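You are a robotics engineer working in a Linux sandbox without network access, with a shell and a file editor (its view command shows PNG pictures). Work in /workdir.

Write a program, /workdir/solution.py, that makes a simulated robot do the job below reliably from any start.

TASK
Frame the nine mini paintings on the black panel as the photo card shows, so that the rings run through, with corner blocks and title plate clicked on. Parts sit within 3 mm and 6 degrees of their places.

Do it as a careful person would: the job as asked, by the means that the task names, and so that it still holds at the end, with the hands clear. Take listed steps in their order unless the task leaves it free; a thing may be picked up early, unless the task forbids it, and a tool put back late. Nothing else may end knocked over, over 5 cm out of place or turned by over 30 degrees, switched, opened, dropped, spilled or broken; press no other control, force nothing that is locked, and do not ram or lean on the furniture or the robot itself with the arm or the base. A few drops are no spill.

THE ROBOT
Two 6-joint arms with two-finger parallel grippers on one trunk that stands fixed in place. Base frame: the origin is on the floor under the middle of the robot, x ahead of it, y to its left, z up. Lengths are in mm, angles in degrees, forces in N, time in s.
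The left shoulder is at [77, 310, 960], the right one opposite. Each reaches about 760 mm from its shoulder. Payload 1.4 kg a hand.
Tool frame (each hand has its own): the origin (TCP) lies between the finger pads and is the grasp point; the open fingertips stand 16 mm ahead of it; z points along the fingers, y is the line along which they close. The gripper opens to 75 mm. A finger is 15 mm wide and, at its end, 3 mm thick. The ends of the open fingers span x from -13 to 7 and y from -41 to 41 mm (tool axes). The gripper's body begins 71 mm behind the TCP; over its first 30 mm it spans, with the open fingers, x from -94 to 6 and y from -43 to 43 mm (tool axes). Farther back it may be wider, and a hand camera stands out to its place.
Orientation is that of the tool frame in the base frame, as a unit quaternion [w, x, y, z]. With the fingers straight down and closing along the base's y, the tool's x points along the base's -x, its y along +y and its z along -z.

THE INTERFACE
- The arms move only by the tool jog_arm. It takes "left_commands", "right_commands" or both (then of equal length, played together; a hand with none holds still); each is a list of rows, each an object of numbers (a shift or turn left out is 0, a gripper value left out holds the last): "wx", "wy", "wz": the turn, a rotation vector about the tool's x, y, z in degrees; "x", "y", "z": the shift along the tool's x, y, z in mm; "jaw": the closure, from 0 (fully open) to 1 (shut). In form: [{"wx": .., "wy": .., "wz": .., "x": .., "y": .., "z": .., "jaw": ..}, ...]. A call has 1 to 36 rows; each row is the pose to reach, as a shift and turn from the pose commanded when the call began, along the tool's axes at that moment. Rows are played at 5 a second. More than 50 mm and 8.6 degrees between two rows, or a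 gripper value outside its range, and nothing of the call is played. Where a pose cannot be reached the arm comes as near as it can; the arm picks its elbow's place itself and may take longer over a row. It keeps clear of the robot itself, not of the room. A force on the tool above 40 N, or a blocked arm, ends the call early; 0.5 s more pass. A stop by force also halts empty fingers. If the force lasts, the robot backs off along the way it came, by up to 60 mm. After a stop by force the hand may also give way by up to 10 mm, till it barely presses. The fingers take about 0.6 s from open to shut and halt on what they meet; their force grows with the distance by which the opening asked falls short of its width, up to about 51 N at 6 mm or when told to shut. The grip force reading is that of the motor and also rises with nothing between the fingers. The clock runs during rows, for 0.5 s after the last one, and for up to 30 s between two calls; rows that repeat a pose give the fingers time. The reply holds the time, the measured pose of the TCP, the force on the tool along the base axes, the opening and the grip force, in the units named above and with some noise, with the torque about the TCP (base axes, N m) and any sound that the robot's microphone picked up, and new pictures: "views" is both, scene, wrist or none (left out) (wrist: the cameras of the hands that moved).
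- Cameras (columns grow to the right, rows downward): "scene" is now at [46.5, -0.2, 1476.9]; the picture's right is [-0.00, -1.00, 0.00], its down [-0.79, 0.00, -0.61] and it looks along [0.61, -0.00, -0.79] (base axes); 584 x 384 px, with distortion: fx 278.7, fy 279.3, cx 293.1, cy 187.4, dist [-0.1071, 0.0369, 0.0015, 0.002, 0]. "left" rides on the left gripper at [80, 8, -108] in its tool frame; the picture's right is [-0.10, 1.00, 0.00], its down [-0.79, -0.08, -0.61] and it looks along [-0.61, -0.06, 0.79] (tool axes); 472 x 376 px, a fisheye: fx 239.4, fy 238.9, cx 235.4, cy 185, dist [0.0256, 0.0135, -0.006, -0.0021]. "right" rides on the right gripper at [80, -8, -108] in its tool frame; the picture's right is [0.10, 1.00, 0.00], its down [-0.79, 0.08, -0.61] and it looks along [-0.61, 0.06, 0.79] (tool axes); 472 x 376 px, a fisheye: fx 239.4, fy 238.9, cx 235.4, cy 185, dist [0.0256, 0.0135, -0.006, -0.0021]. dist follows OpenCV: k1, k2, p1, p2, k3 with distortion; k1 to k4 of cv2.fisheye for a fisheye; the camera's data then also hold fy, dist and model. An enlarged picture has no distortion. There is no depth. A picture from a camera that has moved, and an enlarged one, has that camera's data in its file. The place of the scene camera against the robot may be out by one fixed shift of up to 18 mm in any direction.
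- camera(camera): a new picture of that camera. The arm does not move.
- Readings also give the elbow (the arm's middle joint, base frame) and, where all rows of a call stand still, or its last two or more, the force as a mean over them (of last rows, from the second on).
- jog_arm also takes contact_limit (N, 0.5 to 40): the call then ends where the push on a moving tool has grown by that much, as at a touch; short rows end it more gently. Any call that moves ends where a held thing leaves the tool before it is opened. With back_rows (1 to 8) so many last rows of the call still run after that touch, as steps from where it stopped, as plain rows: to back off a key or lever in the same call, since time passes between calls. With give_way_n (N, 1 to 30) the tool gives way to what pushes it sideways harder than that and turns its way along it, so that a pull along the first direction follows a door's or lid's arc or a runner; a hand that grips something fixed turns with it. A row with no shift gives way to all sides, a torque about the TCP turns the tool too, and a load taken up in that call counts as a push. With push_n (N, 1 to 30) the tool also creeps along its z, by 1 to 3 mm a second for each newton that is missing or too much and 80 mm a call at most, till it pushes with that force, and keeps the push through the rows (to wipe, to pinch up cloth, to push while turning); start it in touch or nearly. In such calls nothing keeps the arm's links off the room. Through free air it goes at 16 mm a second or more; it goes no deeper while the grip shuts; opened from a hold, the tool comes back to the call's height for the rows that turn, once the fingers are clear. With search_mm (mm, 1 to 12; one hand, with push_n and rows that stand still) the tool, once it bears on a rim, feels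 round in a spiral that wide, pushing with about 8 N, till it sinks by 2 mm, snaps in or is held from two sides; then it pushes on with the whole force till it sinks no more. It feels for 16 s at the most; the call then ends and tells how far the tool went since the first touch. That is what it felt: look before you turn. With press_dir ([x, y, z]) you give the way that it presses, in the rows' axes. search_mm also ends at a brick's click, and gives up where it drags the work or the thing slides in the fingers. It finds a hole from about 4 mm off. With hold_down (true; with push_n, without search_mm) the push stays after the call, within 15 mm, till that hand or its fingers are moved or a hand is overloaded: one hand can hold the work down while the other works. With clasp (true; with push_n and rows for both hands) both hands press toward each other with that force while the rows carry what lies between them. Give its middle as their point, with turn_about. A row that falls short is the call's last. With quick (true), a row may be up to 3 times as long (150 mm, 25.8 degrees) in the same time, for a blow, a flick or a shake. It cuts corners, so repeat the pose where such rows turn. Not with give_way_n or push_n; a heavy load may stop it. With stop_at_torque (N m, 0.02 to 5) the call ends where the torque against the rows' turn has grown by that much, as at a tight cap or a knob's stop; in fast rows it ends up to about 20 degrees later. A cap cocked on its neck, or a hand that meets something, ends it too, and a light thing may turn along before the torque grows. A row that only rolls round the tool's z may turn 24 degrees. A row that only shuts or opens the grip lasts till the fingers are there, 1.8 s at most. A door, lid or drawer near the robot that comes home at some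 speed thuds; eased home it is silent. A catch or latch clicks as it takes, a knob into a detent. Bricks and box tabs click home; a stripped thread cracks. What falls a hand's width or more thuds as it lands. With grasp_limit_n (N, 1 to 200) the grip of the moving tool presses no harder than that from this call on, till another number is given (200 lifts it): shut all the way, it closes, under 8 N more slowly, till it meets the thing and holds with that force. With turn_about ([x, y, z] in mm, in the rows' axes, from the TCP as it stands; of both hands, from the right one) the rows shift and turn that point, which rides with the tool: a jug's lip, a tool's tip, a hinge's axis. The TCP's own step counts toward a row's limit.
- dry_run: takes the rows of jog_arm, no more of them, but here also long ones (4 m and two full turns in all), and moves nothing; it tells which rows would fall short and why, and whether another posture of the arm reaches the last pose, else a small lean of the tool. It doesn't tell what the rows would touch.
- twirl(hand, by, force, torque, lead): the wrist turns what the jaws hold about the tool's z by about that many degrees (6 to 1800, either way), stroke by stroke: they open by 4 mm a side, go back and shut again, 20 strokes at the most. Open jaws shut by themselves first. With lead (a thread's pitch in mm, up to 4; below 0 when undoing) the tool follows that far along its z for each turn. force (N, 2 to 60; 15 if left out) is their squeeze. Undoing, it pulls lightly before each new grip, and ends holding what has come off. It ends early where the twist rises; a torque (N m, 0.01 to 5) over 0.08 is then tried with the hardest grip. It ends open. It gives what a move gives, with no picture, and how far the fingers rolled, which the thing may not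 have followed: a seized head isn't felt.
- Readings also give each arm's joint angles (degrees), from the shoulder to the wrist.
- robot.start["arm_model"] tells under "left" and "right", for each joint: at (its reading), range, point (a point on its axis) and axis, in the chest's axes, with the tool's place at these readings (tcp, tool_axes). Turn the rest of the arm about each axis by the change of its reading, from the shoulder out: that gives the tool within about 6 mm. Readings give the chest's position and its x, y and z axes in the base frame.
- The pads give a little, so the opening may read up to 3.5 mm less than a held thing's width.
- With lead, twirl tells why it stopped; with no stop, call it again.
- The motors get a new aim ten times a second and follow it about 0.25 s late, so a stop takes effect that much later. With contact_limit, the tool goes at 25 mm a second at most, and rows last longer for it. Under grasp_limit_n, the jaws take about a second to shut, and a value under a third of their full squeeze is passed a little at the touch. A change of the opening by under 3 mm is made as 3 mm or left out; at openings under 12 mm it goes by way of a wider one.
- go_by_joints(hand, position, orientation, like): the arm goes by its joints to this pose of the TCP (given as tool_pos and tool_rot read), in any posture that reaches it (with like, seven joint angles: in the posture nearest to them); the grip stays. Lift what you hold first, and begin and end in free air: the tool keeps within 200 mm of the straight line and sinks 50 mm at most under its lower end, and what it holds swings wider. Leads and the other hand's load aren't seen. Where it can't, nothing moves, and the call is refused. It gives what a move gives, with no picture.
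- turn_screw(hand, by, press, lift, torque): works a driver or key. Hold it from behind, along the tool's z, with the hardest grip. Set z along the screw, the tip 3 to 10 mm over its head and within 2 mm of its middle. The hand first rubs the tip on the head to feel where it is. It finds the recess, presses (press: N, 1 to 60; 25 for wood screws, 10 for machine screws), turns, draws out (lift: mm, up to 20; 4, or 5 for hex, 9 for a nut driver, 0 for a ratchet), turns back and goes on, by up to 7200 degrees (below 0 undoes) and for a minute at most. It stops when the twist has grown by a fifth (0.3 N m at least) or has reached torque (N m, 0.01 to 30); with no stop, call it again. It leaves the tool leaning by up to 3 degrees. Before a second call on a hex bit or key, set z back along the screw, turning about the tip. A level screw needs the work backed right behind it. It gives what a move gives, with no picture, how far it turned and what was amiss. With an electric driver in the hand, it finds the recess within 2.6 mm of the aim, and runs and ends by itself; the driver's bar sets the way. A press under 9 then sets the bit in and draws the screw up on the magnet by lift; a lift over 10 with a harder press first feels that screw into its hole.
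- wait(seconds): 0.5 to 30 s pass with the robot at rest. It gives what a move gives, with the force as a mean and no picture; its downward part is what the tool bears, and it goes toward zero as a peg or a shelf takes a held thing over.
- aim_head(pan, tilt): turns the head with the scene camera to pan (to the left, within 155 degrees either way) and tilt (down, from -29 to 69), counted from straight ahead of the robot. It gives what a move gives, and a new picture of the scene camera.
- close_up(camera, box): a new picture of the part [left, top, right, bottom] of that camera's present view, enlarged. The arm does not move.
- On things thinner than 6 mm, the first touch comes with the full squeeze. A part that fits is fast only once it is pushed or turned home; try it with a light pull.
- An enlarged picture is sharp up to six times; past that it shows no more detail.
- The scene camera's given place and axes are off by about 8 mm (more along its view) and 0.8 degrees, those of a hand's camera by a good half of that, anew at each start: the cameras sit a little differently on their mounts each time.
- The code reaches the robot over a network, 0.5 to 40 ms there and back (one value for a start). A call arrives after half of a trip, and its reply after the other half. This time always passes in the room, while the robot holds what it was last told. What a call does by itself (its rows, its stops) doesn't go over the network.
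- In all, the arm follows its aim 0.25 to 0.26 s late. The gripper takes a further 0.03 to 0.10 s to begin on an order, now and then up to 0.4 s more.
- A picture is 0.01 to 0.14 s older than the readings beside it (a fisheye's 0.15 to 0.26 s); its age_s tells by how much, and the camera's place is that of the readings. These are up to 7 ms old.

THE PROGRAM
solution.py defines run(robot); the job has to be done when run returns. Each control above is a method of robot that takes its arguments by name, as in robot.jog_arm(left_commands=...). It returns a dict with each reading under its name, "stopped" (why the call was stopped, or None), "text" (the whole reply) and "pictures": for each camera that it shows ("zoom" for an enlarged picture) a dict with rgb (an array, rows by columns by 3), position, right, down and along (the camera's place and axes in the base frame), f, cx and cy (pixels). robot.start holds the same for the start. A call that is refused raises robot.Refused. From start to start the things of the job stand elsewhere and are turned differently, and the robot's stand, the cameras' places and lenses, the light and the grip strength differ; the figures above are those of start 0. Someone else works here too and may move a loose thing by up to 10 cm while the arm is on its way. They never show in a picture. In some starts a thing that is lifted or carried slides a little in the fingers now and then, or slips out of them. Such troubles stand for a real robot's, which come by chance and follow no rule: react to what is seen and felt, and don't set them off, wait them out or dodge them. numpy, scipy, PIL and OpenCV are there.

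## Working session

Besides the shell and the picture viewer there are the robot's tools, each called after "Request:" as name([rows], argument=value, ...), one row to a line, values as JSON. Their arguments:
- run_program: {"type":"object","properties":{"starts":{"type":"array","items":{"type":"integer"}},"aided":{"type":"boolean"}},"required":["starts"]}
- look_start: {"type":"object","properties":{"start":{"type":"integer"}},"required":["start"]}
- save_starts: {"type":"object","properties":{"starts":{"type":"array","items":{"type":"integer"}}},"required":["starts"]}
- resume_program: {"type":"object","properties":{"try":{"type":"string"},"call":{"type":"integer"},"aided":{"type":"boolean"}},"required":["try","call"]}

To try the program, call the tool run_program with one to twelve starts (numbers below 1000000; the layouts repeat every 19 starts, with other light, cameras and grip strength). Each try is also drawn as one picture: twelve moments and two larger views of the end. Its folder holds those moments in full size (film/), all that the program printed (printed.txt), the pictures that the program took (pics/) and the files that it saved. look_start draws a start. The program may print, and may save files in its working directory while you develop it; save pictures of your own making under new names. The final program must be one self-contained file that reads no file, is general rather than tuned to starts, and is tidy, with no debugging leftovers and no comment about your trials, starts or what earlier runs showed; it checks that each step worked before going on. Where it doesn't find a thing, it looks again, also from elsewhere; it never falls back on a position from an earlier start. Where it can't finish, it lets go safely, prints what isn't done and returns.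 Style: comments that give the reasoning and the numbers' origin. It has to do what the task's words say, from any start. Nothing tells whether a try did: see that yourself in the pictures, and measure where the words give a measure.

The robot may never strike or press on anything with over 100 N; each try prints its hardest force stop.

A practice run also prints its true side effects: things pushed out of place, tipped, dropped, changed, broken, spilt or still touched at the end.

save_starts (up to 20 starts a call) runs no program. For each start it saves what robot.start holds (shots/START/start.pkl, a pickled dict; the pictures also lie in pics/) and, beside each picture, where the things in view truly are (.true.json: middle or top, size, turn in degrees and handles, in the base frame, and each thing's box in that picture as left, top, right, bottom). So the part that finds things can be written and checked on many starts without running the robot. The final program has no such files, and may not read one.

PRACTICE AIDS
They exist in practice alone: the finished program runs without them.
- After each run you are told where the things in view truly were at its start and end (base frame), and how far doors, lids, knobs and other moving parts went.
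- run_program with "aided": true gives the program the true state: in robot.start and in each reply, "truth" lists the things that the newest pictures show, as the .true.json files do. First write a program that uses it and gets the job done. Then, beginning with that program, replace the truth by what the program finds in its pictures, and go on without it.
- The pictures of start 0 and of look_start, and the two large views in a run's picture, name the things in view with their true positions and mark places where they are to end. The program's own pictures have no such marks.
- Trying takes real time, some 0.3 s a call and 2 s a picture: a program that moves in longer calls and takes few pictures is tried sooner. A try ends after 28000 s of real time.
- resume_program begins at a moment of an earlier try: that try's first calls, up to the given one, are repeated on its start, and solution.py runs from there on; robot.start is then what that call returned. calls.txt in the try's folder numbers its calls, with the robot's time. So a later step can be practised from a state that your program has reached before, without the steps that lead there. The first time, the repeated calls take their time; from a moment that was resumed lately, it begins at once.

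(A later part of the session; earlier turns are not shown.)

```bash
cd /workdir && wc -l src/*.py && cat build.sh && cat src/45_bench.py
```

```text
   260 src/10_geometry.py
   157 src/15_models.py
   245 src/20_vision.py
   286 src/30_arm.py
    86 src/40_card.py
   511 src/45_bench.py
   347 src/50_plan.py
    56 src/55_head.py
   469 src/60_hands.py
   209 src/70_job.py
  2626 total
#!/bin/sh
# ./build.sh      -> final solution.py ; ./build.sh dbg -> with tracing
cd /workdir
python3 - "$@" <<'P'
import glob,sys
s='\n\n'.join(open(f).read().strip('\n')+'\n' for f in sorted(glob.glob('src/*.py')))
if len(sys.argv)>1:
    s+='\n\nimport time,pickle\n'+open('dev/dbg.py').read()
    for f in sys.argv[2:]: s+='\n'+open(f).read()
open('solution.py','w').write(s)
P
# ----------------------------------------------------------------------------
# The table and what is on it, as the head's camera shows them.
# ----------------------------------------------------------------------------

def stitched(tiles):
    """One picture from enlarged parts of the same view."""
    f = float(np.median([tile['f'] for tile in tiles]))
    spans = [(np.array([(0, 0), tile['rgb'].shape[1::-1]]) - (tile['cx'], tile['cy'])) / tile['f'] for tile in tiles]
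    low, high = np.min(spans, axis=0)[0], np.max(spans, axis=0)[1]
    flat = np.dstack(np.meshgrid(*(np.arange(a, b, 1 / f) for a, b in zip(low, high))))
    image, depth = np.zeros((*flat.shape[:2], 3), np.uint8), np.full(flat.shape[:2], -np.inf)
    for tile in tiles:
        pixels = np.float32(flat * tile['f'] + (tile['cx'], tile['cy']))
        inner = np.minimum(pixels, np.array(tile['rgb'].shape[1::-1]) - 1 - pixels).min(axis=2)
        part = cv2.remap(tile['rgb'], pixels, None, cv2.INTER_CUBIC, borderMode=cv2.BORDER_REPLICATE)
        image[inner > depth], depth = part[inner > depth], np.maximum(depth, inner)
    return dict(tiles[0], rgb=image, f=f, fy=f, cx=-low[0] * f, cy=-low[1] * f)


def table_grid(level, step):
    """Level points over all that the arms can reach."""
    x, y = np.meshgrid(np.arange(120, 920, step), np.arange(-860, 860, step), indexing='ij')
    return np.dstack([x, y, np.full(x.shape, level)]).astype(float)


def patches(view, evidence, level, size, margin=0.0):
    """Level rectangles that hold more of the evidence than the bands beside them: (middle, yaw), best first."""
    step = float(np.clip(min(size) / 10, 2.5, 5))
    grid = table_grid(level, step)
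    pixels = view.project(grid)
    top = sample(cv2.GaussianBlur(np.float32(evidence), (0, 0), 0.4 * step), pixels)[..., 0]
    rows, columns = (2 * round(side / step / 2) + 1 for side in size)
    down, across = (round((side / 2 + margin) / step + 2) for side in size)
    span = math.ceil(math.hypot(*top.shape))
    best, yaws = np.zeros(top.shape, np.float32), np.zeros(top.shape)
    for yaw in np.arange(0, 90 if size[0] == size[1] else 180, 3 if max(size) > 150 else 10):
        warp = cv2.getRotationMatrix2D((top.shape[1] / 2, top.shape[0] / 2), -float(yaw), 1)
        warp[:, 2] += (span - np.array(top.shape[::-1])) / 2
        turned = cv2.warpAffine(top, warp, (span, span))
        ends, sides = cv2.blur(turned, (columns, 3)), cv2.blur(turned, (3, rows))
        beside = (np.maximum(np.roll(ends, down, 0), np.roll(ends, -down, 0)) * size[1]
                  + np.maximum(np.roll(sides, across, 1), np.roll(sides, -across, 1)) * size[0]) / sum(size)
        response = cv2.warpAffine(cv2.blur(turned, (columns, rows)) - 0.8 * beside, warp, top.shape[::-1],
                                  flags=cv2.WARP_INVERSE_MAP | cv2.INTER_LINEAR)
        yaws[response > best], best = yaw, np.maximum(best, response)
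    best[~view.inside(pixels)] = 0
    while best.max() > 0.04:
        peak = np.unravel_index(best.argmax(), best.shape)
        yield grid[peak], yaws[peak]
        local = (grid - grid[peak]) @ rotation((0, 0, yaws[peak]))
        best[(np.abs(local[..., :2]) < np.array(size) / 2 + min(size) / 3).all(axis=2)] = 0


def pad_patterns(view, level, count):
    """Where three by three light squares lie at the pitch of the panel's pads: (middle, yaw)."""
    step = 4
    grid, ticks = table_grid(level, step), np.arange(-120, 121, step)
    top = np.log(sample(cv2.GaussianBlur(view.image.max(axis=2), (0, 0), 1.5), view.project(grid))[..., 0] + 10)
    top, yaws, responses = np.pad(top, len(ticks) // 2, 'edge'), np.arange(0, 90, 3), []
    for yaw in yaws:
        local = np.dstack(np.meshgrid(ticks, ticks, indexing='ij')) @ rotation((0, 0, yaw))[:2, :2]
        pads = (np.abs((local + PITCH / 2) % PITCH - PITCH / 2) < 20).all(axis=2)
        field = (np.abs(local) < 1.5 * PITCH).all(axis=2)
        responses.append(cv2.matchTemplate(top, np.float32(field * (pads - pads[field].mean())), cv2.TM_CCORR))
    best, found = np.max(responses, axis=0), []
    for _ in range(count):
        peak = np.unravel_index(best.argmax(), best.shape)
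        found.append((grid[peak], yaws[np.argmax([response[peak] for response in responses])]))
        best[np.linalg.norm(grid - grid[peak], axis=2) < PITCH / 2] = 0
    return found


class Survey:
    """A view of the table, with each pixel's evidence for each kind of thing.

    The limits lie between the tints of the materials: redness and yellowness are
    about 0.2 and 0.4 for the boards, 0.3 and 0.55 for the rails, 0.3 and 0.2 for
    the corner blocks, and 0.2 and 0.85 for the brass.
    """

    def __init__(self, view, places):
        # The table's grey is at most of the places; the rest is warmer or darker.
        self.view, smooth, pixels = view, cv2.GaussianBlur(view.image, (0, 0), 0.8), view.project(places)
        colours = sample(smooth, pixels[view.inside(pixels)])
        red, yellow, light = tints(colours, 100)
        plain = (red + yellow <= np.median(red + yellow)) & (light >= np.percentile(light, 30))
        red, yellow, light = tints(smooth, np.median(colours[plain], axis=0))
        dark = ramp(light, -0.3, -0.6)
        paint = np.max([ramp(-red, 0.06, 0.2), ramp(-yellow, 0.06, 0.2), ramp(red, 0.5, 0.65) * (1 - dark),
                        ramp(yellow - 3 * red, 0.3, 0.6), ramp(red - 2 * yellow, 0.2, 0.35) * (1 - dark)], axis=0)
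        self.wood = ramp(red + yellow, 0.15, 0.4) * (1 - dark)
        self.bare = (1 - ramp(red + yellow, 0.15, 0.4)) * ramp(light, -0.9, -0.6)
        self.glare = ramp(light, 0.03, 0.12) * ramp(smooth.min(axis=2), 170, 210)
        self.evidence = {
            PAINTING: np.maximum(paint, self.glare),
            PLATE: ramp(yellow - red, 0.28, 0.52) * ramp(red, -0.1, 0) * (1 - dark),
            CORNER: dark * ramp(red, 0.08, 0.18) * ramp(yellow - red, 0.2, 0.1),
            RAIL: ramp(red + yellow, 0.1, 1.1) * ramp(yellow - red, -0.05, 0.1) * (1 - paint)}

    def share(self, kind, frame):
        """The mean evidence within the outline of a part's topmost solid."""
        covered = self.view.outline(Shape(kind.shape.solids[-1]), frame)
        return float(self.evidence[kind][covered].mean()) if covered.any() else 0.0

    def search(self, shape, frames, reach, count):
        """The best unlike poses that these give when slid over the level by up to `reach` (x, y) to meet edges."""
        found, grid = [], np.array(list(itertools.product(*(np.arange(-r, r + 1, 2.0) for r in reach), [0])))
        for frame in frames:
            moves = grid @ rotation((0, 0, heading(frame[:3, 0]))).T
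            scores = moved_scores(self.view, shape, frame, moves)
            for _ in range(3):
                found.append((scores.max(), shift(*moves[scores.argmax()]) @ frame))
                scores[np.linalg.norm(moves - moves[scores.argmax()], axis=1) < 5] = 0
        chosen = []
        for _, frame in sorted(found, key=lambda item: -item[0]):
            if len(chosen) < count and all(max(np.divide(apart(frame, other), (4, 8))) > 1 for other in chosen):
                chosen.append(frame)
        return chosen


def levelled(frame):
    return pose(rotation(turn_onto(frame[:3, 2], Z_AXIS)) @ frame[:3, :3], frame[:3, 3])


def find_panel(survey, shape, level, doubt):
    """The panel's fit, when its face is within `doubt` of that level."""
    eye, fits = survey.view.camera[:3, 3], []
    tilt = 2.0 if doubt else 0.2
    for middle, yaw in pad_patterns(survey.view, level + BOSS_TOP, 6):
        places = [middle + (middle - eye) * rise / (middle[2] - eye[2]) for rise in np.arange(-doubt, doubt + 1, 15)]
        frames = [shift(*place - BOSS_TOP * Z_AXIS) @ turn(z=yaw + extra) for place in places for extra in range(0, 360, 90)]
        fits += [refine(shape, frame, survey.view, [20, 20, 1 + doubt, tilt, tilt, 5])
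                 for frame in survey.search(shape, frames, (12, 12), 3)]
        if max((fit.support for fit in fits), default=0) > 0.7:
            break
    return max(fits, key=lambda fit: fit.support, default=Fit(None))


def find_edge(survey, level, panel):
    """The table's near edge, as a frame whose x points onto the table."""
    best = (-1, None)
    for yaw in np.arange(-12, 12.1, 0.5):
        frame = shift(*panel[:2, 3], level) @ turn(z=yaw)
        x, y = np.meshgrid(np.arange(-120, -480, -1.0), np.arange(-400, 401, 10.0), indexing='ij')
        points = transform(frame, np.dstack([x, y, 0 * x]))
        light = np.log(sample(survey.view.image, survey.view.project(points))[..., 2] + 10)
        # In blue the grey top is much lighter than its wooden rim and the floor.
        drop = np.percentile(light[:-3] - light[3:], 30, axis=1)
        if drop.max() > best[0]:
            best = (drop.max(), frame @ shift(x[np.argmax(drop > 0.7 * drop.max()), 0]))
    return best[1]


def find_sides(survey, edge):
    """How far the grey top reaches each way along its edge. Of its nearer 500 mm, a board covers 300."""
    sides = []
    for side in (-1, 1):
        x, y = np.meshgrid(np.arange(20, 520, 10.0), side * np.arange(400, 1100, 10.0))
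        pixels = survey.view.project(transform(edge, np.dstack([x, y, 0 * x])))
        share = (sample(np.float32(survey.bare), pixels)[..., 0] * survey.view.inside(pixels)).mean(axis=1)
        beyond = [share[row:row + 6].max() < 0.3 for row in range(len(share) - 1)]
        sides.append(y[(beyond + [True]).index(True), 0])
    return sides


class Terrain:
    """A map, in cells of 1 mm, of how high the things stand. Each solid counts as flat-topped."""

    CORNER, SIZE = np.array([60, -900]), (960, 1800)

    def __init__(self, things, level):
        self.maps = {0: np.full(self.SIZE, level, np.float32)}
        hulls = [transform(frame, solid.hull()) for shape, frame in things for solid in shape.solids]
        for hull in sorted(hulls, key=lambda points: points[:, 2].max()):
            outline = cv2.convexHull(np.int32(np.round((hull[:, :2] - self.CORNER)[:, ::-1] * 8)))
            cv2.fillConvexPoly(self.maps[0], outline, float(hull[:, 2].max()), shift=3)

    def at(self, points, margin=0):
        """The greatest height within `margin` of each point; below zero, the least."""
        if margin not in self.maps:
            size = 2 * abs(margin) + 1
            kernel = cv2.getStructuringElement(cv2.MORPH_ELLIPSE if size < 12 else cv2.MORPH_RECT, (size, size))
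            self.maps[margin] = (cv2.dilate if margin > 0 else cv2.erode)(self.maps[0], kernel)
        cells = np.clip(np.round(points[..., :2] - self.CORNER).astype(int), 0, np.array(self.SIZE) - 1)
        return self.maps[margin][cells[..., 0], cells[..., 1]]

    def gap(self, points, margin=0):
        """How far the lowest of the points is above the things."""
        return (points[..., 2] - self.at(points, margin)).min(axis=-1)

    def rest(self, kind, frame, margin=0):
        """The pose in which a part comes to lie here: its middle as low as can be."""
        for _ in range(3):
            points, middle = transform(frame, kind.skin), transform(frame, kind.middle)
            heights = self.at(points, margin)
            if np.ptp(heights) < 0.5:
                break
            arms = np.column_stack([np.ones(len(points)), points[:, :2] - middle[:2]])
            rise, along_x, along_y = linprog([1, 0, 0], -arms, points[:, 2] - heights,
                                             bounds=[(None, None), *[(-0.2, 0.2)] * 2]).x
            frame = shift(z=rise) @ turn_about(np.degrees([along_y, -along_x, 0]), middle) @ frame
        return shift(z=-self.gap(transform(frame, kind.skin), margin)) @ frame


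class Bench:
    """The table, the things that stay on it, and the parts."""

    SURE, LIKELY, POSSIBLE = 0.7, 0.62, 0.45    # scores of fits: most parts are over the first, chance edges under the second
    OVERHANG = 25   # of the panel over the table's edge: no more than its rim, which is 17 to the pegs

    def __init__(self, survey, panel, card):
        self.panel, self.card = panel, card
        self.level = panel[2, 3] - PANEL_THICKNESS
        self.edge = find_edge(survey, self.level, panel)
        self.sides = find_sides(survey, self.edge)
        self.stand = card.obstacle(self.level)
        self.boards, self.parts = [], []
        self.misses = []    # kinds and places for which a hand has looked in vain
        self.hints = []     # kinds and places of faint fits, and from where they were seen
        self.origin = None  # where the panel lay before it was drawn in
        self.handle = None  # the pad that stays bare, to push it back by
        self.find_boards(survey)
        sides = np.vstack([transform(frame, shape.corners) for shape, frame in self.fixtures()])[:, 1]
        self.span = [sides.min(), sides.max()]

    def find_boards(self, survey):
        fits = []
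        wood = survey.wood * self.on_table(survey) * ~survey.view.outline(PANEL, self.panel)
        for middle, yaw in self.best_patches(4, survey.view, wood, self.level + BOARD_THICKNESS, (260, 300)):
            frames = [shift(*middle[:2], self.level) @ turn(z=yaw + extra) for extra in (-3, 0, 3)]
            fits += [refine(BOARD, frame, survey.view, [10, 10, 1, 0.1, 0.1, 5])
                     for frame in survey.search(BOARD, frames, (24, 24), 1)]
        self.boards = [shift(*fit.pose[:2, 3], self.level) @ turn(z=heading(fit.pose[:3, 0]))
                       for fit in sorted(fits, key=lambda fit: -fit.support)[:2] if fit.support > 0.45]

    def on_table(self, survey):
        """The pixels in which a part may show: not the floor, and not the card."""
        view = survey.view
        pixels = np.dstack(np.meshgrid(np.arange(view.width), np.arange(view.height)))
        return (self.from_edge(view.on_level(pixels, self.level)) > -2) & ~view.outline(*self.stand)

    def best_patches(self, count, *arguments):
        """The first patches that are not beside the table."""
        return itertools.islice((patch for patch in patches(*arguments) if self.between_sides(patch[0])), count)

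    def between_sides(self, points):
        along = (points - self.edge[:3, 3]) @ self.edge[:3, 1]
        return (along > self.sides[0] + 10) & (along < self.sides[1] - 10)

    def fixtures(self):
        return [(PANEL, self.panel), self.stand] + [(BOARD, frame) for frame in self.boards]

    def things(self, *left_out):
        return self.fixtures() + [(part.shape, part.pose) for part in self.lying() if part not in left_out]

    def terrain(self, *left_out):
        return Terrain(self.things(*left_out), self.level)

    def from_edge(self, points):
        return (points - self.edge[:3, 3]) @ self.edge[:3, 0]

    def within(self, points, margin):
        """Which points are sure to be on the table: its sides lie beyond all that has been seen on it."""
        return (self.from_edge(points) > margin) & (points[..., 1] > self.span[0]) & (points[..., 1] < self.span[1])

    def bare_places(self):
        places = table_grid(self.level, 8).reshape(-1, 3)
        return places[(self.terrain().at(places, 15) < self.level + 1) & self.between_sides(places)
                      & (self.from_edge(places) > 15) & (self.from_edge(places) < 550)]

    def on_panel(self, part):
        return PANEL.solids[0].distance(transform(inverse(self.panel), part.middle()[None]) * (1, 1, 0))[0] < 1

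    def lying(self):
        return [part for part in self.parts if not part.grip]

    def loose(self):
        return [part for part in self.lying() if part.seat is None]

    def strays(self):
        return [part for part in self.loose() if self.on_panel(part)]

    def open_seats(self, part):
        """The seats that a part may take now. A corner block's cap covers the ends of two rails."""
        def taken(kind):
            return {other.seat for other in self.parts if other.kind is kind}

        def covered(seat):
            points = transform(self.panel @ part.kind.seats[seat], part.kind.skin)
            return any(other.shape.distance(transform(inverse(other.pose), points)).min() < 12
                       for other in self.strays() if other is not part)

        seats = {part.cell} - {self.handle} if part.kind is PAINTING else range(len(part.kind.seats))
        return [seat for seat in seats if seat not in taken(part.kind) and not covered(seat)
                and (part.kind is not CORNER or {seat, (seat - 1) % 4} <= taken(RAIL))]

    def near_seats(self, part):
        """The open seats on the robot's half of the panel's rim."""
        return [seat for seat in self.open_seats(part) if part.kind is not PAINTING
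                and (self.panel[:3, :3] @ part.kind.seats[seat][:3, 3]) @ self.edge[:3, 0] < 50]

    def claim_seat(self, part):
        """Takes a part that is found on a seat as seated. A hand has yet to look at it."""
        for seat, yaw in itertools.product(self.open_seats(part), range(0, 360, part.kind.same)):
            frame = self.panel @ part.kind.seats[seat] @ turn(z=yaw)
            distance, angle = apart(frame, part.pose)
            if distance < 4 and angle < 6:
                part.seat, part.pose = seat, frame

    def assembly(self, *left_out):
        """The panel with what sits on it. The parts have some play, so their edges count less."""
        solids = [solid.moved(part.kind.seats[part.seat], 0.4) for part in self.parts
                  if part.seat is not None and part not in left_out for solid in part.shape.solids]
        return Shape(*PANEL.solids, *solids)

    def move_panel(self, frame):
        for part in self.lying():
            if self.on_panel(part):
                part.pose = frame @ inverse(self.panel) @ part.pose
        self.panel = frame

    def work_place(self):
        """Where the panel is to be drawn to for the work; None if it is there.

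        The hands reach all seats upright once the middle pad is 410 mm ahead of the
        robot. For that its rim may jut over the table's edge.
        """
        corners = transform(self.panel, PANEL.solids[0].hull()[:4])
        inward, sideways, _ = self.edge[:3, :3].T
        pull = min(self.from_edge(corners).min() + self.OVERHANG, self.panel[0, 3] - 410)
        ground = Terrain([(BOARD, frame) for frame in self.boards], self.level)
        rim = transform(self.panel, Shape(PANEL.solids[0]).skin(10))
        while pull > 20:
            for aside in sorted(range(-40, 41, 5), key=abs):
                move = aside * sideways - pull * inward
                if ground.at(rim + move, 8).max() < self.level + 1:
                    return shift(*move) @ self.panel
            pull -= 10
        return None

    def displacement(self):
        return 0.0 if self.origin is None else apart(self.panel, self.origin)[0]

    def own_place(self):
        """Where the panel is to be pushed back to; None if it is there. Of the 50 mm allowed, 15 ease the reach."""
        return blend(self.origin, self.panel, 15 / self.displacement()) if self.displacement() > 38 else None

    def sweep(self, place):
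        """The room that the panel takes on its way to a place."""
        corners = transform(np.array([self.panel, place]), PANEL.solids[0].hull()[:4]).reshape(-1, 3)
        outline = cv2.convexHull(np.float32(corners[:, :2]))[:, 0]
        rings = [np.column_stack([outline, np.full(len(outline), self.level + z)]) for z in (0, 40)]
        return Shape(Solid(rings, rounding=5))

    @staticmethod
    def lyings_near(survey, ground, kind, middle, yaw):
        """Poses of a part in a patch, for each way in which it can lie there."""
        eye, frames = survey.view.camera[:3, 3], []
        for lying in kind.lyings:
            if kind is RAIL:
                yaws = yaw + np.array([-1.5, 0, 1.5])
            elif kind is PLATE:
                yaws = yaw + np.arange(-10, 11, 5)
            else:
                yaws = np.arange(0, 90 if abs(lying[2, 2]) > 0.9 else 360, 10)
            for extra in yaws:
                frame = turn(z=extra) @ lying @ shift(*-kind.middle)
                height = ground.at(middle) - transform(frame, kind.skin)[:, 2].min()
                place = eye + (middle - eye) * (height - eye[2]) / (middle[2] - eye[2])
                frames.append(shift(*place) @ frame)
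        return frames

    def fit_part(self, survey, ground, kind, frames):
        """The best fit of a part from these rough poses, and its score."""
        reach = {RAIL: (36, 14), PAINTING: (30, 30)}.get(kind, (10, 10))
        fits, tried, others = [], [], self.things()
        for frame in survey.search(kind.shape, frames, reach, 6):
            sight = unit(transform(frame, kind.middle) - survey.view.camera[:3, 3])
            for margin in (-4, 3, 10):  # on a board's edge, a few mm decide whether it tilts
                guess = ground.rest(kind, frame, margin)
                rise = (transform(guess, kind.middle) - transform(frame, kind.middle))[2]
                guess = shift(*sight[:2] * rise / sight[2]) @ guess
                if any(d < 1.5 and a < 2 for d, a in (apart(guess, other) for other in tried)):
                    continue
                tried.append(guess)
                tilt = 0.4 if apart(guess, frame)[1] < 0.5 else 3.0
                fit = refine(kind.shape, guess, survey.view, [5, 5, tilt, tilt, tilt, 8], others,
                             reaches=(5, 3, 3), pivot=transform(guess, kind.middle))
                fits.append((self.score(survey, kind, fit), fit.pose))
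        return max(fits, key=lambda item: item[0], default=(0, None))

    def score(self, survey, kind, fit):
        """How sure it is that a part is there, from 0 to 1.

        Its edges tell the most, as strong light pales its colour and glare can hide its picture.
        Each time that a hand has looked there in vain takes some of the score away.
        """
        view, middle = survey.view, transform(fit.pose, kind.middle)
        whole = view.inside(view.project(transform(fit.pose, kind.skin))).mean()
        score = fit.support * ramp(survey.share(kind, fit.pose), 0, 0.25) * ramp(whole, 0.5, 0.9)
        if kind is PAINTING:
            score *= 0.75 + 0.25 * ramp(self.card.likeness(view, fit.pose).max(), 0.4, 0.8)
        return score * 0.85 ** sum(other is kind and length(place - middle) < 20 for other, place in self.misses)

    def missing(self, kinds=KINDS):
        return sum(len(kind.seats) for kind in kinds) - sum(part.kind in kinds for part in self.parts)

    def find_parts(self, survey, least=LIKELY, doubted=()):
        """Adds missing parts to the list, and gives them. `doubted` holds the fits of those just struck off it."""
        known, free = len(self.parts), self.on_table(survey)
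        # Each kind is looked for twice, as a part stands out better once its neighbours are known.
        for kind in (kind for kind in 2 * KINDS if self.missing([kind])):
            survey.view.explain(self.things())
            for part in self.lying():
                free &= ~survey.view.outline(part.shape, part.pose)
            size, margin = {RAIL: ((195, 24), 6), CORNER: ((38, 38), 8), PLATE: ((80, 22), 2)}.get(kind, ((54, 54), 2))
            level, ground = self.level + 5 + kind.middle[2], self.terrain()
            places = self.best_patches(self.missing([kind]) + 6, survey.view, survey.evidence[kind] * free, level, size, margin)
            found = [self.fit_part(survey, ground, kind, self.lyings_near(survey, ground, kind, *place)) for place in places]
            found += [(score, frame) for other, score, frame in doubted if other is kind]
            for score, frame in sorted(found, key=lambda item: -item[0]):
                middle = transform(frame, kind.middle)
                if (score > self.POSSIBLE and self.missing([kind]) and self.is_vacant(middle)
                        and (score > least or self.seen_twice(kind, middle, survey.view.camera[:3, 3]))):
                    self.parts.append(Part(kind, frame))
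                    self.span = [min(self.span[0], middle[1]), max(self.span[1], middle[1])]
        survey.view.explain([])
        self.name_paintings(survey)
        for part in sorted(self.parts[known:], key=lambda part: part.kind is CORNER):  # a block needs its rails
            if part.kind is not PAINTING:
                self.identify(survey.view, part)
            self.claim_seat(part)
        return self.parts[known:]

    def seen_twice(self, kind, middle, eye):
        """Notes a faint fit, and tells whether it was also seen from elsewhere. Chance edges line up from one place only."""
        self.hints.append((kind, middle, eye))
        return any(other is kind and length(place - middle) < 8 and length(origin - eye) > 100
                   for other, place, origin in self.hints)

    def is_vacant(self, point):
        return all(part.shape.distance(transform(inverse(part.pose), point[None]))[0] > 6 for part in self.lying())

    def review(self, survey, least):
        """Follows the panel, keeps the parts that are still where they were, and looks for the others."""
        assembly, doubted = self.assembly(), []
        fits = [refine(assembly, frame, survey.view, [10, 10, 0.5, 0.1, 0.1, 3])
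                for frame in survey.search(assembly, [self.panel @ turn(z=yaw) for yaw in (-4, -2, 0, 2, 4)], (16, 16), 2)]
        fit = max(fits, key=lambda fit: fit.support, default=Fit(None))
        if fit.support < 0.55:
            fit = find_panel(survey, assembly, self.panel[2, 3], 0)
        if fit.support > 0.45:
            self.move_panel(shift(*fit.pose[:2, 3], self.panel[2, 3]) @ turn(z=heading(fit.pose[:3, 0])))
        for part in self.lying():
            fit = refine(part.shape, part.pose, survey.view, [4, 4, 0.5, 0.5, 0.5, 5], self.things(part), (5, 3, 3))
            score = self.score(survey, part.kind, fit)
            if part.seat is not None:
                part.home &= part.looks > 2 or (score > 0.35 and self.seems_home(survey, part, fit))
                continue
            if score > self.SURE:
                part.pose = fit.pose
            elif not part.unseen:  # one that has shifted along its length still fits somewhat, so it is sought anew
                self.parts.remove(part)
                doubted.append((part.kind, score + 0.05, fit.pose))
        self.find_parts(survey, least, doubted)

    def seems_home(self, survey, part, fit):
        """Whether a seated part looks right from the head, to which a raised part seems shifted."""
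        if part.kind is PAINTING:
            likeness = self.card.likeness(survey.view, part.pose)
            if likeness[part.cell, 0] < likeness.max() - 0.03:
                return False
        distance, angle = apart(fit.pose, part.pose)
        return distance < 2.5 and angle < 4

    def name_paintings(self, survey):
        """Gives each new painting its cell of the card, and turns its frame the way the card has it."""
        new = [part for part in self.parts if part.kind is PAINTING and part.cell is None]
        cells = sorted(set(range(len(CELLS))) - {part.cell for part in self.parts})
        if new:
            likeness = np.array([self.card.likeness(survey.view, part.pose)[cells] for part in new])
            for index, choice in zip(*linear_sum_assignment(likeness.max(axis=2), maximize=True)):
                new[index].cell = cells[choice]
                new[index].pose = new[index].pose @ turn(z=90 * likeness[index, choice].argmax())

    def identify(self, view, part):
        """Turns a part's pose to suit its picture, title or holes. Tells whether it was right before."""
        before = part.pose
        if part.kind is PAINTING:
            likeness = self.card.likeness(view, before)
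            if likeness.max() > max(0.7, likeness[part.cell, 0] + 0.06):
                cell, quarters = map(int, np.unravel_index(likeness.argmax(), likeness.shape))
                for other in self.parts:
                    if other.cell == cell and other is not part:  # the two were taken for each other
                        other.cell, other.seat, other.home = part.cell, None, False
                part.cell, part.pose = cell, before @ turn(z=90 * quarters)
        elif part.kind is PLATE:
            if self.card.title_match(view, before @ turn(z=180)) > self.card.title_match(view, before) + 0.1:
                part.pose = before @ turn(z=180)
        elif part.kind is RAIL:
            flipped = before @ shift(z=RAIL.size[2]) @ turn(y=180)
            if self.holes_show(view, part, flipped) > self.holes_show(view, part, before):
                part.pose = flipped
        return part.pose is before

    def holes_show(self, view, rail, frame):
        """Above zero if the rail's holes are seen where this pose has them, below if not; zero if out of sight."""
        if frame[:3, 2] @ unit(frame[:3, 3] - view.camera[:3, 3]) < 0.25:
            return 0.0
        fit = refine(HOLES, frame, view, [2, 2, 2, 0.5, 0.5, 0.5], self.things(rail), reaches=(5, 3))
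        return fit.support - 0.4 if fit.count else 0.0
```

```bash
cd /workdir && cat src/70_job.py
```

```text
# ----------------------------------------------------------------------------
# The job.
# ----------------------------------------------------------------------------

class Job:
    MOST_STEPS = 75         # the 18 parts take up to 30; the rest is for what goes wrong
    MOST_SLIDES = 6
    MOST_SEARCHES = 5
    # Where the hands look for what the head does not see: mm from the table's edge and from the robot's middle.
    SEARCHED = [(depth, side * width) for side in (1, -1) for depth, width in ((130, 450), (400, 450), (400, 150), (130, 150))]

    def __init__(self, robot):
        self.robot, self.head = robot, Head(robot)
        self.hands = [Hand(robot, name) for name in ('left', 'right')]
        self.arms = [hand.arm for hand in self.hands]
        self.bench, self.active = None, self.hands[0]
        self.stale = False      # things may have moved since the head last looked
        self.returning = False  # the panel is to go back to where it lay
        self.slides = self.searches = 0
        self.lost = 0           # how many parts the last search has left missing

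    def hand_of(self, arm):
        """That arm's hand, with the other out of its way."""
        self.park(arm)
        self.active = self.hands[self.arms.index(arm)]
        return self.active

    def park(self, but=None):
        for hand in self.hands:
            if hand.arm is not but and not hand.parked:
                self.active = hand
                hand.park()

    def put_away(self, hand):
        """Sets down what a hand still holds: it is not to be carried off the table."""
        hand.check_load()
        part = hand.arm.load
        if part:
            step = Planner(self.bench, self.arms, self.station()[1]).staged(part)
            self.hand_of(hand.arm).set_down(*((step.goal, step.rest) if step.arm else (part.pose, part.pose)))

    def look_over(self, least):
        self.put_away(self.active)
        self.park()
        self.bench.review(self.head.survey(self.bench.level), least)
        self.stale, self.lost = False, min(self.lost, self.bench.missing())

    def search(self):
        """Glare or the card can hide a part from the head, but hardly from the hands' cameras as well."""
        bench = self.bench
        self.searches += 1
        for depth, y in self.SEARCHED:
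            if bench.missing():
                target = transform(bench.edge, (depth, y - bench.edge[1, 3], 0))
                for part in bench.find_parts(self.hand_of(self.arms[y < 0]).survey(target)):
                    part.unseen = True
        self.lost = bench.missing()

    def carry_out(self, step):
        hand, part = self.hand_of(step.arm), step.part
        if step.push:
            self.stale = True
            hand.nudge(part, step.grasp, step.rest, *step.push)
        elif hand.pick(part, step.grasp):
            if step.seat is None:
                hand.set_down(step.goal, step.rest)
                self.stale = apart(step.goal, step.rest)[1] > 1  # where it has tipped to is not sure
            else:
                hand.seat(step.seat, step.goal)

    def revisit(self, part):
        """Takes a hand to a seated part that is in doubt."""
        costs, _, frame = min(Planner(self.bench, self.arms).seating(part.kind, part.seat), key=lambda way: way[0].min())
        part.home = costs.min() == np.inf
        if not part.home:
            arm, index = np.unravel_index(costs.argmin(), costs.shape)
            hand, grasp = self.hand_of(self.arms[arm]), GRASPS[part.kind][index]
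            hand.travel(hand.above(self.bench.panel @ frame @ grasp.frame, 14, grasp.width + 15), grasp.width + 15)
            hand.confirm(part)

    def slide_panel(self, station):
        """By the pad nearest to a line through the panel's middle, so that it does not swing."""
        bench, terrain = self.bench, self.bench.terrain()
        way, best = unit((station - bench.panel)[:3, 3]), (np.inf,)
        self.slides, self.stale = self.slides + 1, True
        grasps = [Grasp(turn(z=yaw) @ pinch(-3, 4, -6.5, lean), 41.4, lean) for yaw in range(0, 360, 90) for lean in LEANS]
        for pad, seat in enumerate(PAINTING.seats):  # a painting on a pad leaves the fingers no room
            lever = transform(bench.panel, seat[:3, 3] + (0, 16, 0)) - bench.panel[:3, 3]
            costs = (grasp_costs(self.arms, terrain, bench.panel @ seat, grasps)
                     + [strain(arm, station @ seat @ np.array([grasp.frame for grasp in grasps])) for arm in self.arms]
                     + abs(np.cross(lever, way)[2]) / 15 - (lever @ way) / 100)
            arm, index = np.unravel_index(costs.argmin(), costs.shape)
            best = min(best, (costs.min(), self.arms[arm], pad, grasps[index]), key=lambda item: item[0])
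        if best[0] < np.inf:
            _, arm, pad, grasp = best
            if bench.origin is None:
                bench.origin, bench.handle = bench.panel, pad
            self.hand_of(arm).slide_panel(station, PAINTING.seats[pad], grasp)

    def station(self):
        """Where the panel has yet to go, and the room that it sweeps on the way there."""
        place = self.bench.own_place() if self.returning else self.bench.work_place()
        return (None, None) if place is None or self.slides >= self.MOST_SLIDES else (place, self.bench.sweep(place))

    def advance(self):
        """Does the next thing that needs doing. Tells whether there was one."""
        bench = self.bench
        for hand in self.hands:
            if not hand.ready:
                self.hand_of(hand.arm).get_bearings()
                return True
        if bench.missing() > self.lost and self.searches < self.MOST_SEARCHES:
            self.search()
            return True
        station, sweep = self.station()
        planner = Planner(bench, self.arms, sweep)

        def seats_on_the_way(part):  # the pads stay bare till the panel has been slid by one of them
            return [] if sweep and part.kind is PAINTING else bench.open_seats(part)

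        def clearing(parts):
            return planner.next_step(parts, seats_on_the_way, aside=True) or planner.next_nudge(parts)

        step = clearing(bench.strays())
        for part in bench.parts:
            if not step and part.seat is not None and not part.home:
                self.revisit(part)
                return True
        if sweep and not step:
            # Once the panel is drawn in, its near rim is by the table's edge, where a part that
            # slips would fall to the floor. So that rim is filled first.
            step = planner.next_step(bench.loose(), bench.near_seats, limit=3 * REGRIP)
            in_the_way = [part for part in bench.loose() if not bench.on_panel(part)
                          and sweep.distance(transform(part.pose, part.kind.skin)).min() < 2]
            if not step and not in_the_way:
                self.slide_panel(station)
                return True
            step = step or clearing(in_the_way)
        wanted = [part for part in bench.loose() if bench.open_seats(part)]
        step = step or planner.next_step(wanted, bench.open_seats) or planner.next_nudge(wanted)
        if step:
            self.carry_out(step)
        return bool(step)

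    def undone(self):
        notes = []
        for kind in KINDS:
            home = [part for part in self.bench.parts if part.kind is kind and part.home]
            if len(home) < len(kind.seats):
                notes.append(f'{len(kind.seats) - len(home)} x {kind.name} not in place')
            notes += [f'no click heard from a {part}' for part in home if kind.clicks and not part.clicked]
        return notes + ['the panel is not back in its place'] * (self.bench.displacement() > 50)

    def work(self):
        """Works till a fresh look from the head shows nothing more to do."""
        idle, long_shots, self.slides = 0, 3, 0
        for _ in range(self.MOST_STEPS):
            try:
                if idle == 2 and long_shots:  # all else is done, so a faint fit is worth a look and a new search
                    long_shots, self.lost = long_shots - 1, 0
                    self.look_over(Bench.POSSIBLE)
                elif self.stale or idle:
                    self.look_over(Bench.LIKELY)
                idle = 0 if self.advance() else idle + 1
            except (Trouble, self.robot.Refused) as trouble:
                print(f'Looking again: {trouble}')
                self.active.arm.note_failure()
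                self.stale, idle = True, 0
            if idle > 2 or (idle > 1 and not self.bench.missing()):
                break

    def assemble(self):
        """The panel is drawn within reach, filled but for one pad, and pushed back by that pad."""
        bench = self.bench
        self.work()
        if bench.handle is not None:
            bench.handle, self.returning = None, len(bench.loose()) + bench.missing() == 1
            self.work()
        if self.returning and bench.loose():  # it is better out of its place than unfinished
            self.returning = False
            self.work()

    def clear_hands(self):
        """Puts back what is still held, and parks."""
        for hand in self.hands:
            try:
                self.put_away(hand)
            except (Trouble, self.robot.Refused):
                hand.release()
            with contextlib.suppress(Trouble, self.robot.Refused):
                hand.park()

    def run(self):
        self.clear_hands()
        self.bench = self.head.first_look()
        if self.bench is None:
            print('Not done: the panel or the photo card is nowhere to be seen.')
            return
        for hand in self.hands:
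            hand.bench = self.bench
        try:
            self.assemble()
        finally:
            self.clear_hands()
        print('Not done: ' + '; '.join(self.undone()) if self.undone() else 'Done: all parts are in place.')


def run(robot):
    Job(robot).run()
```

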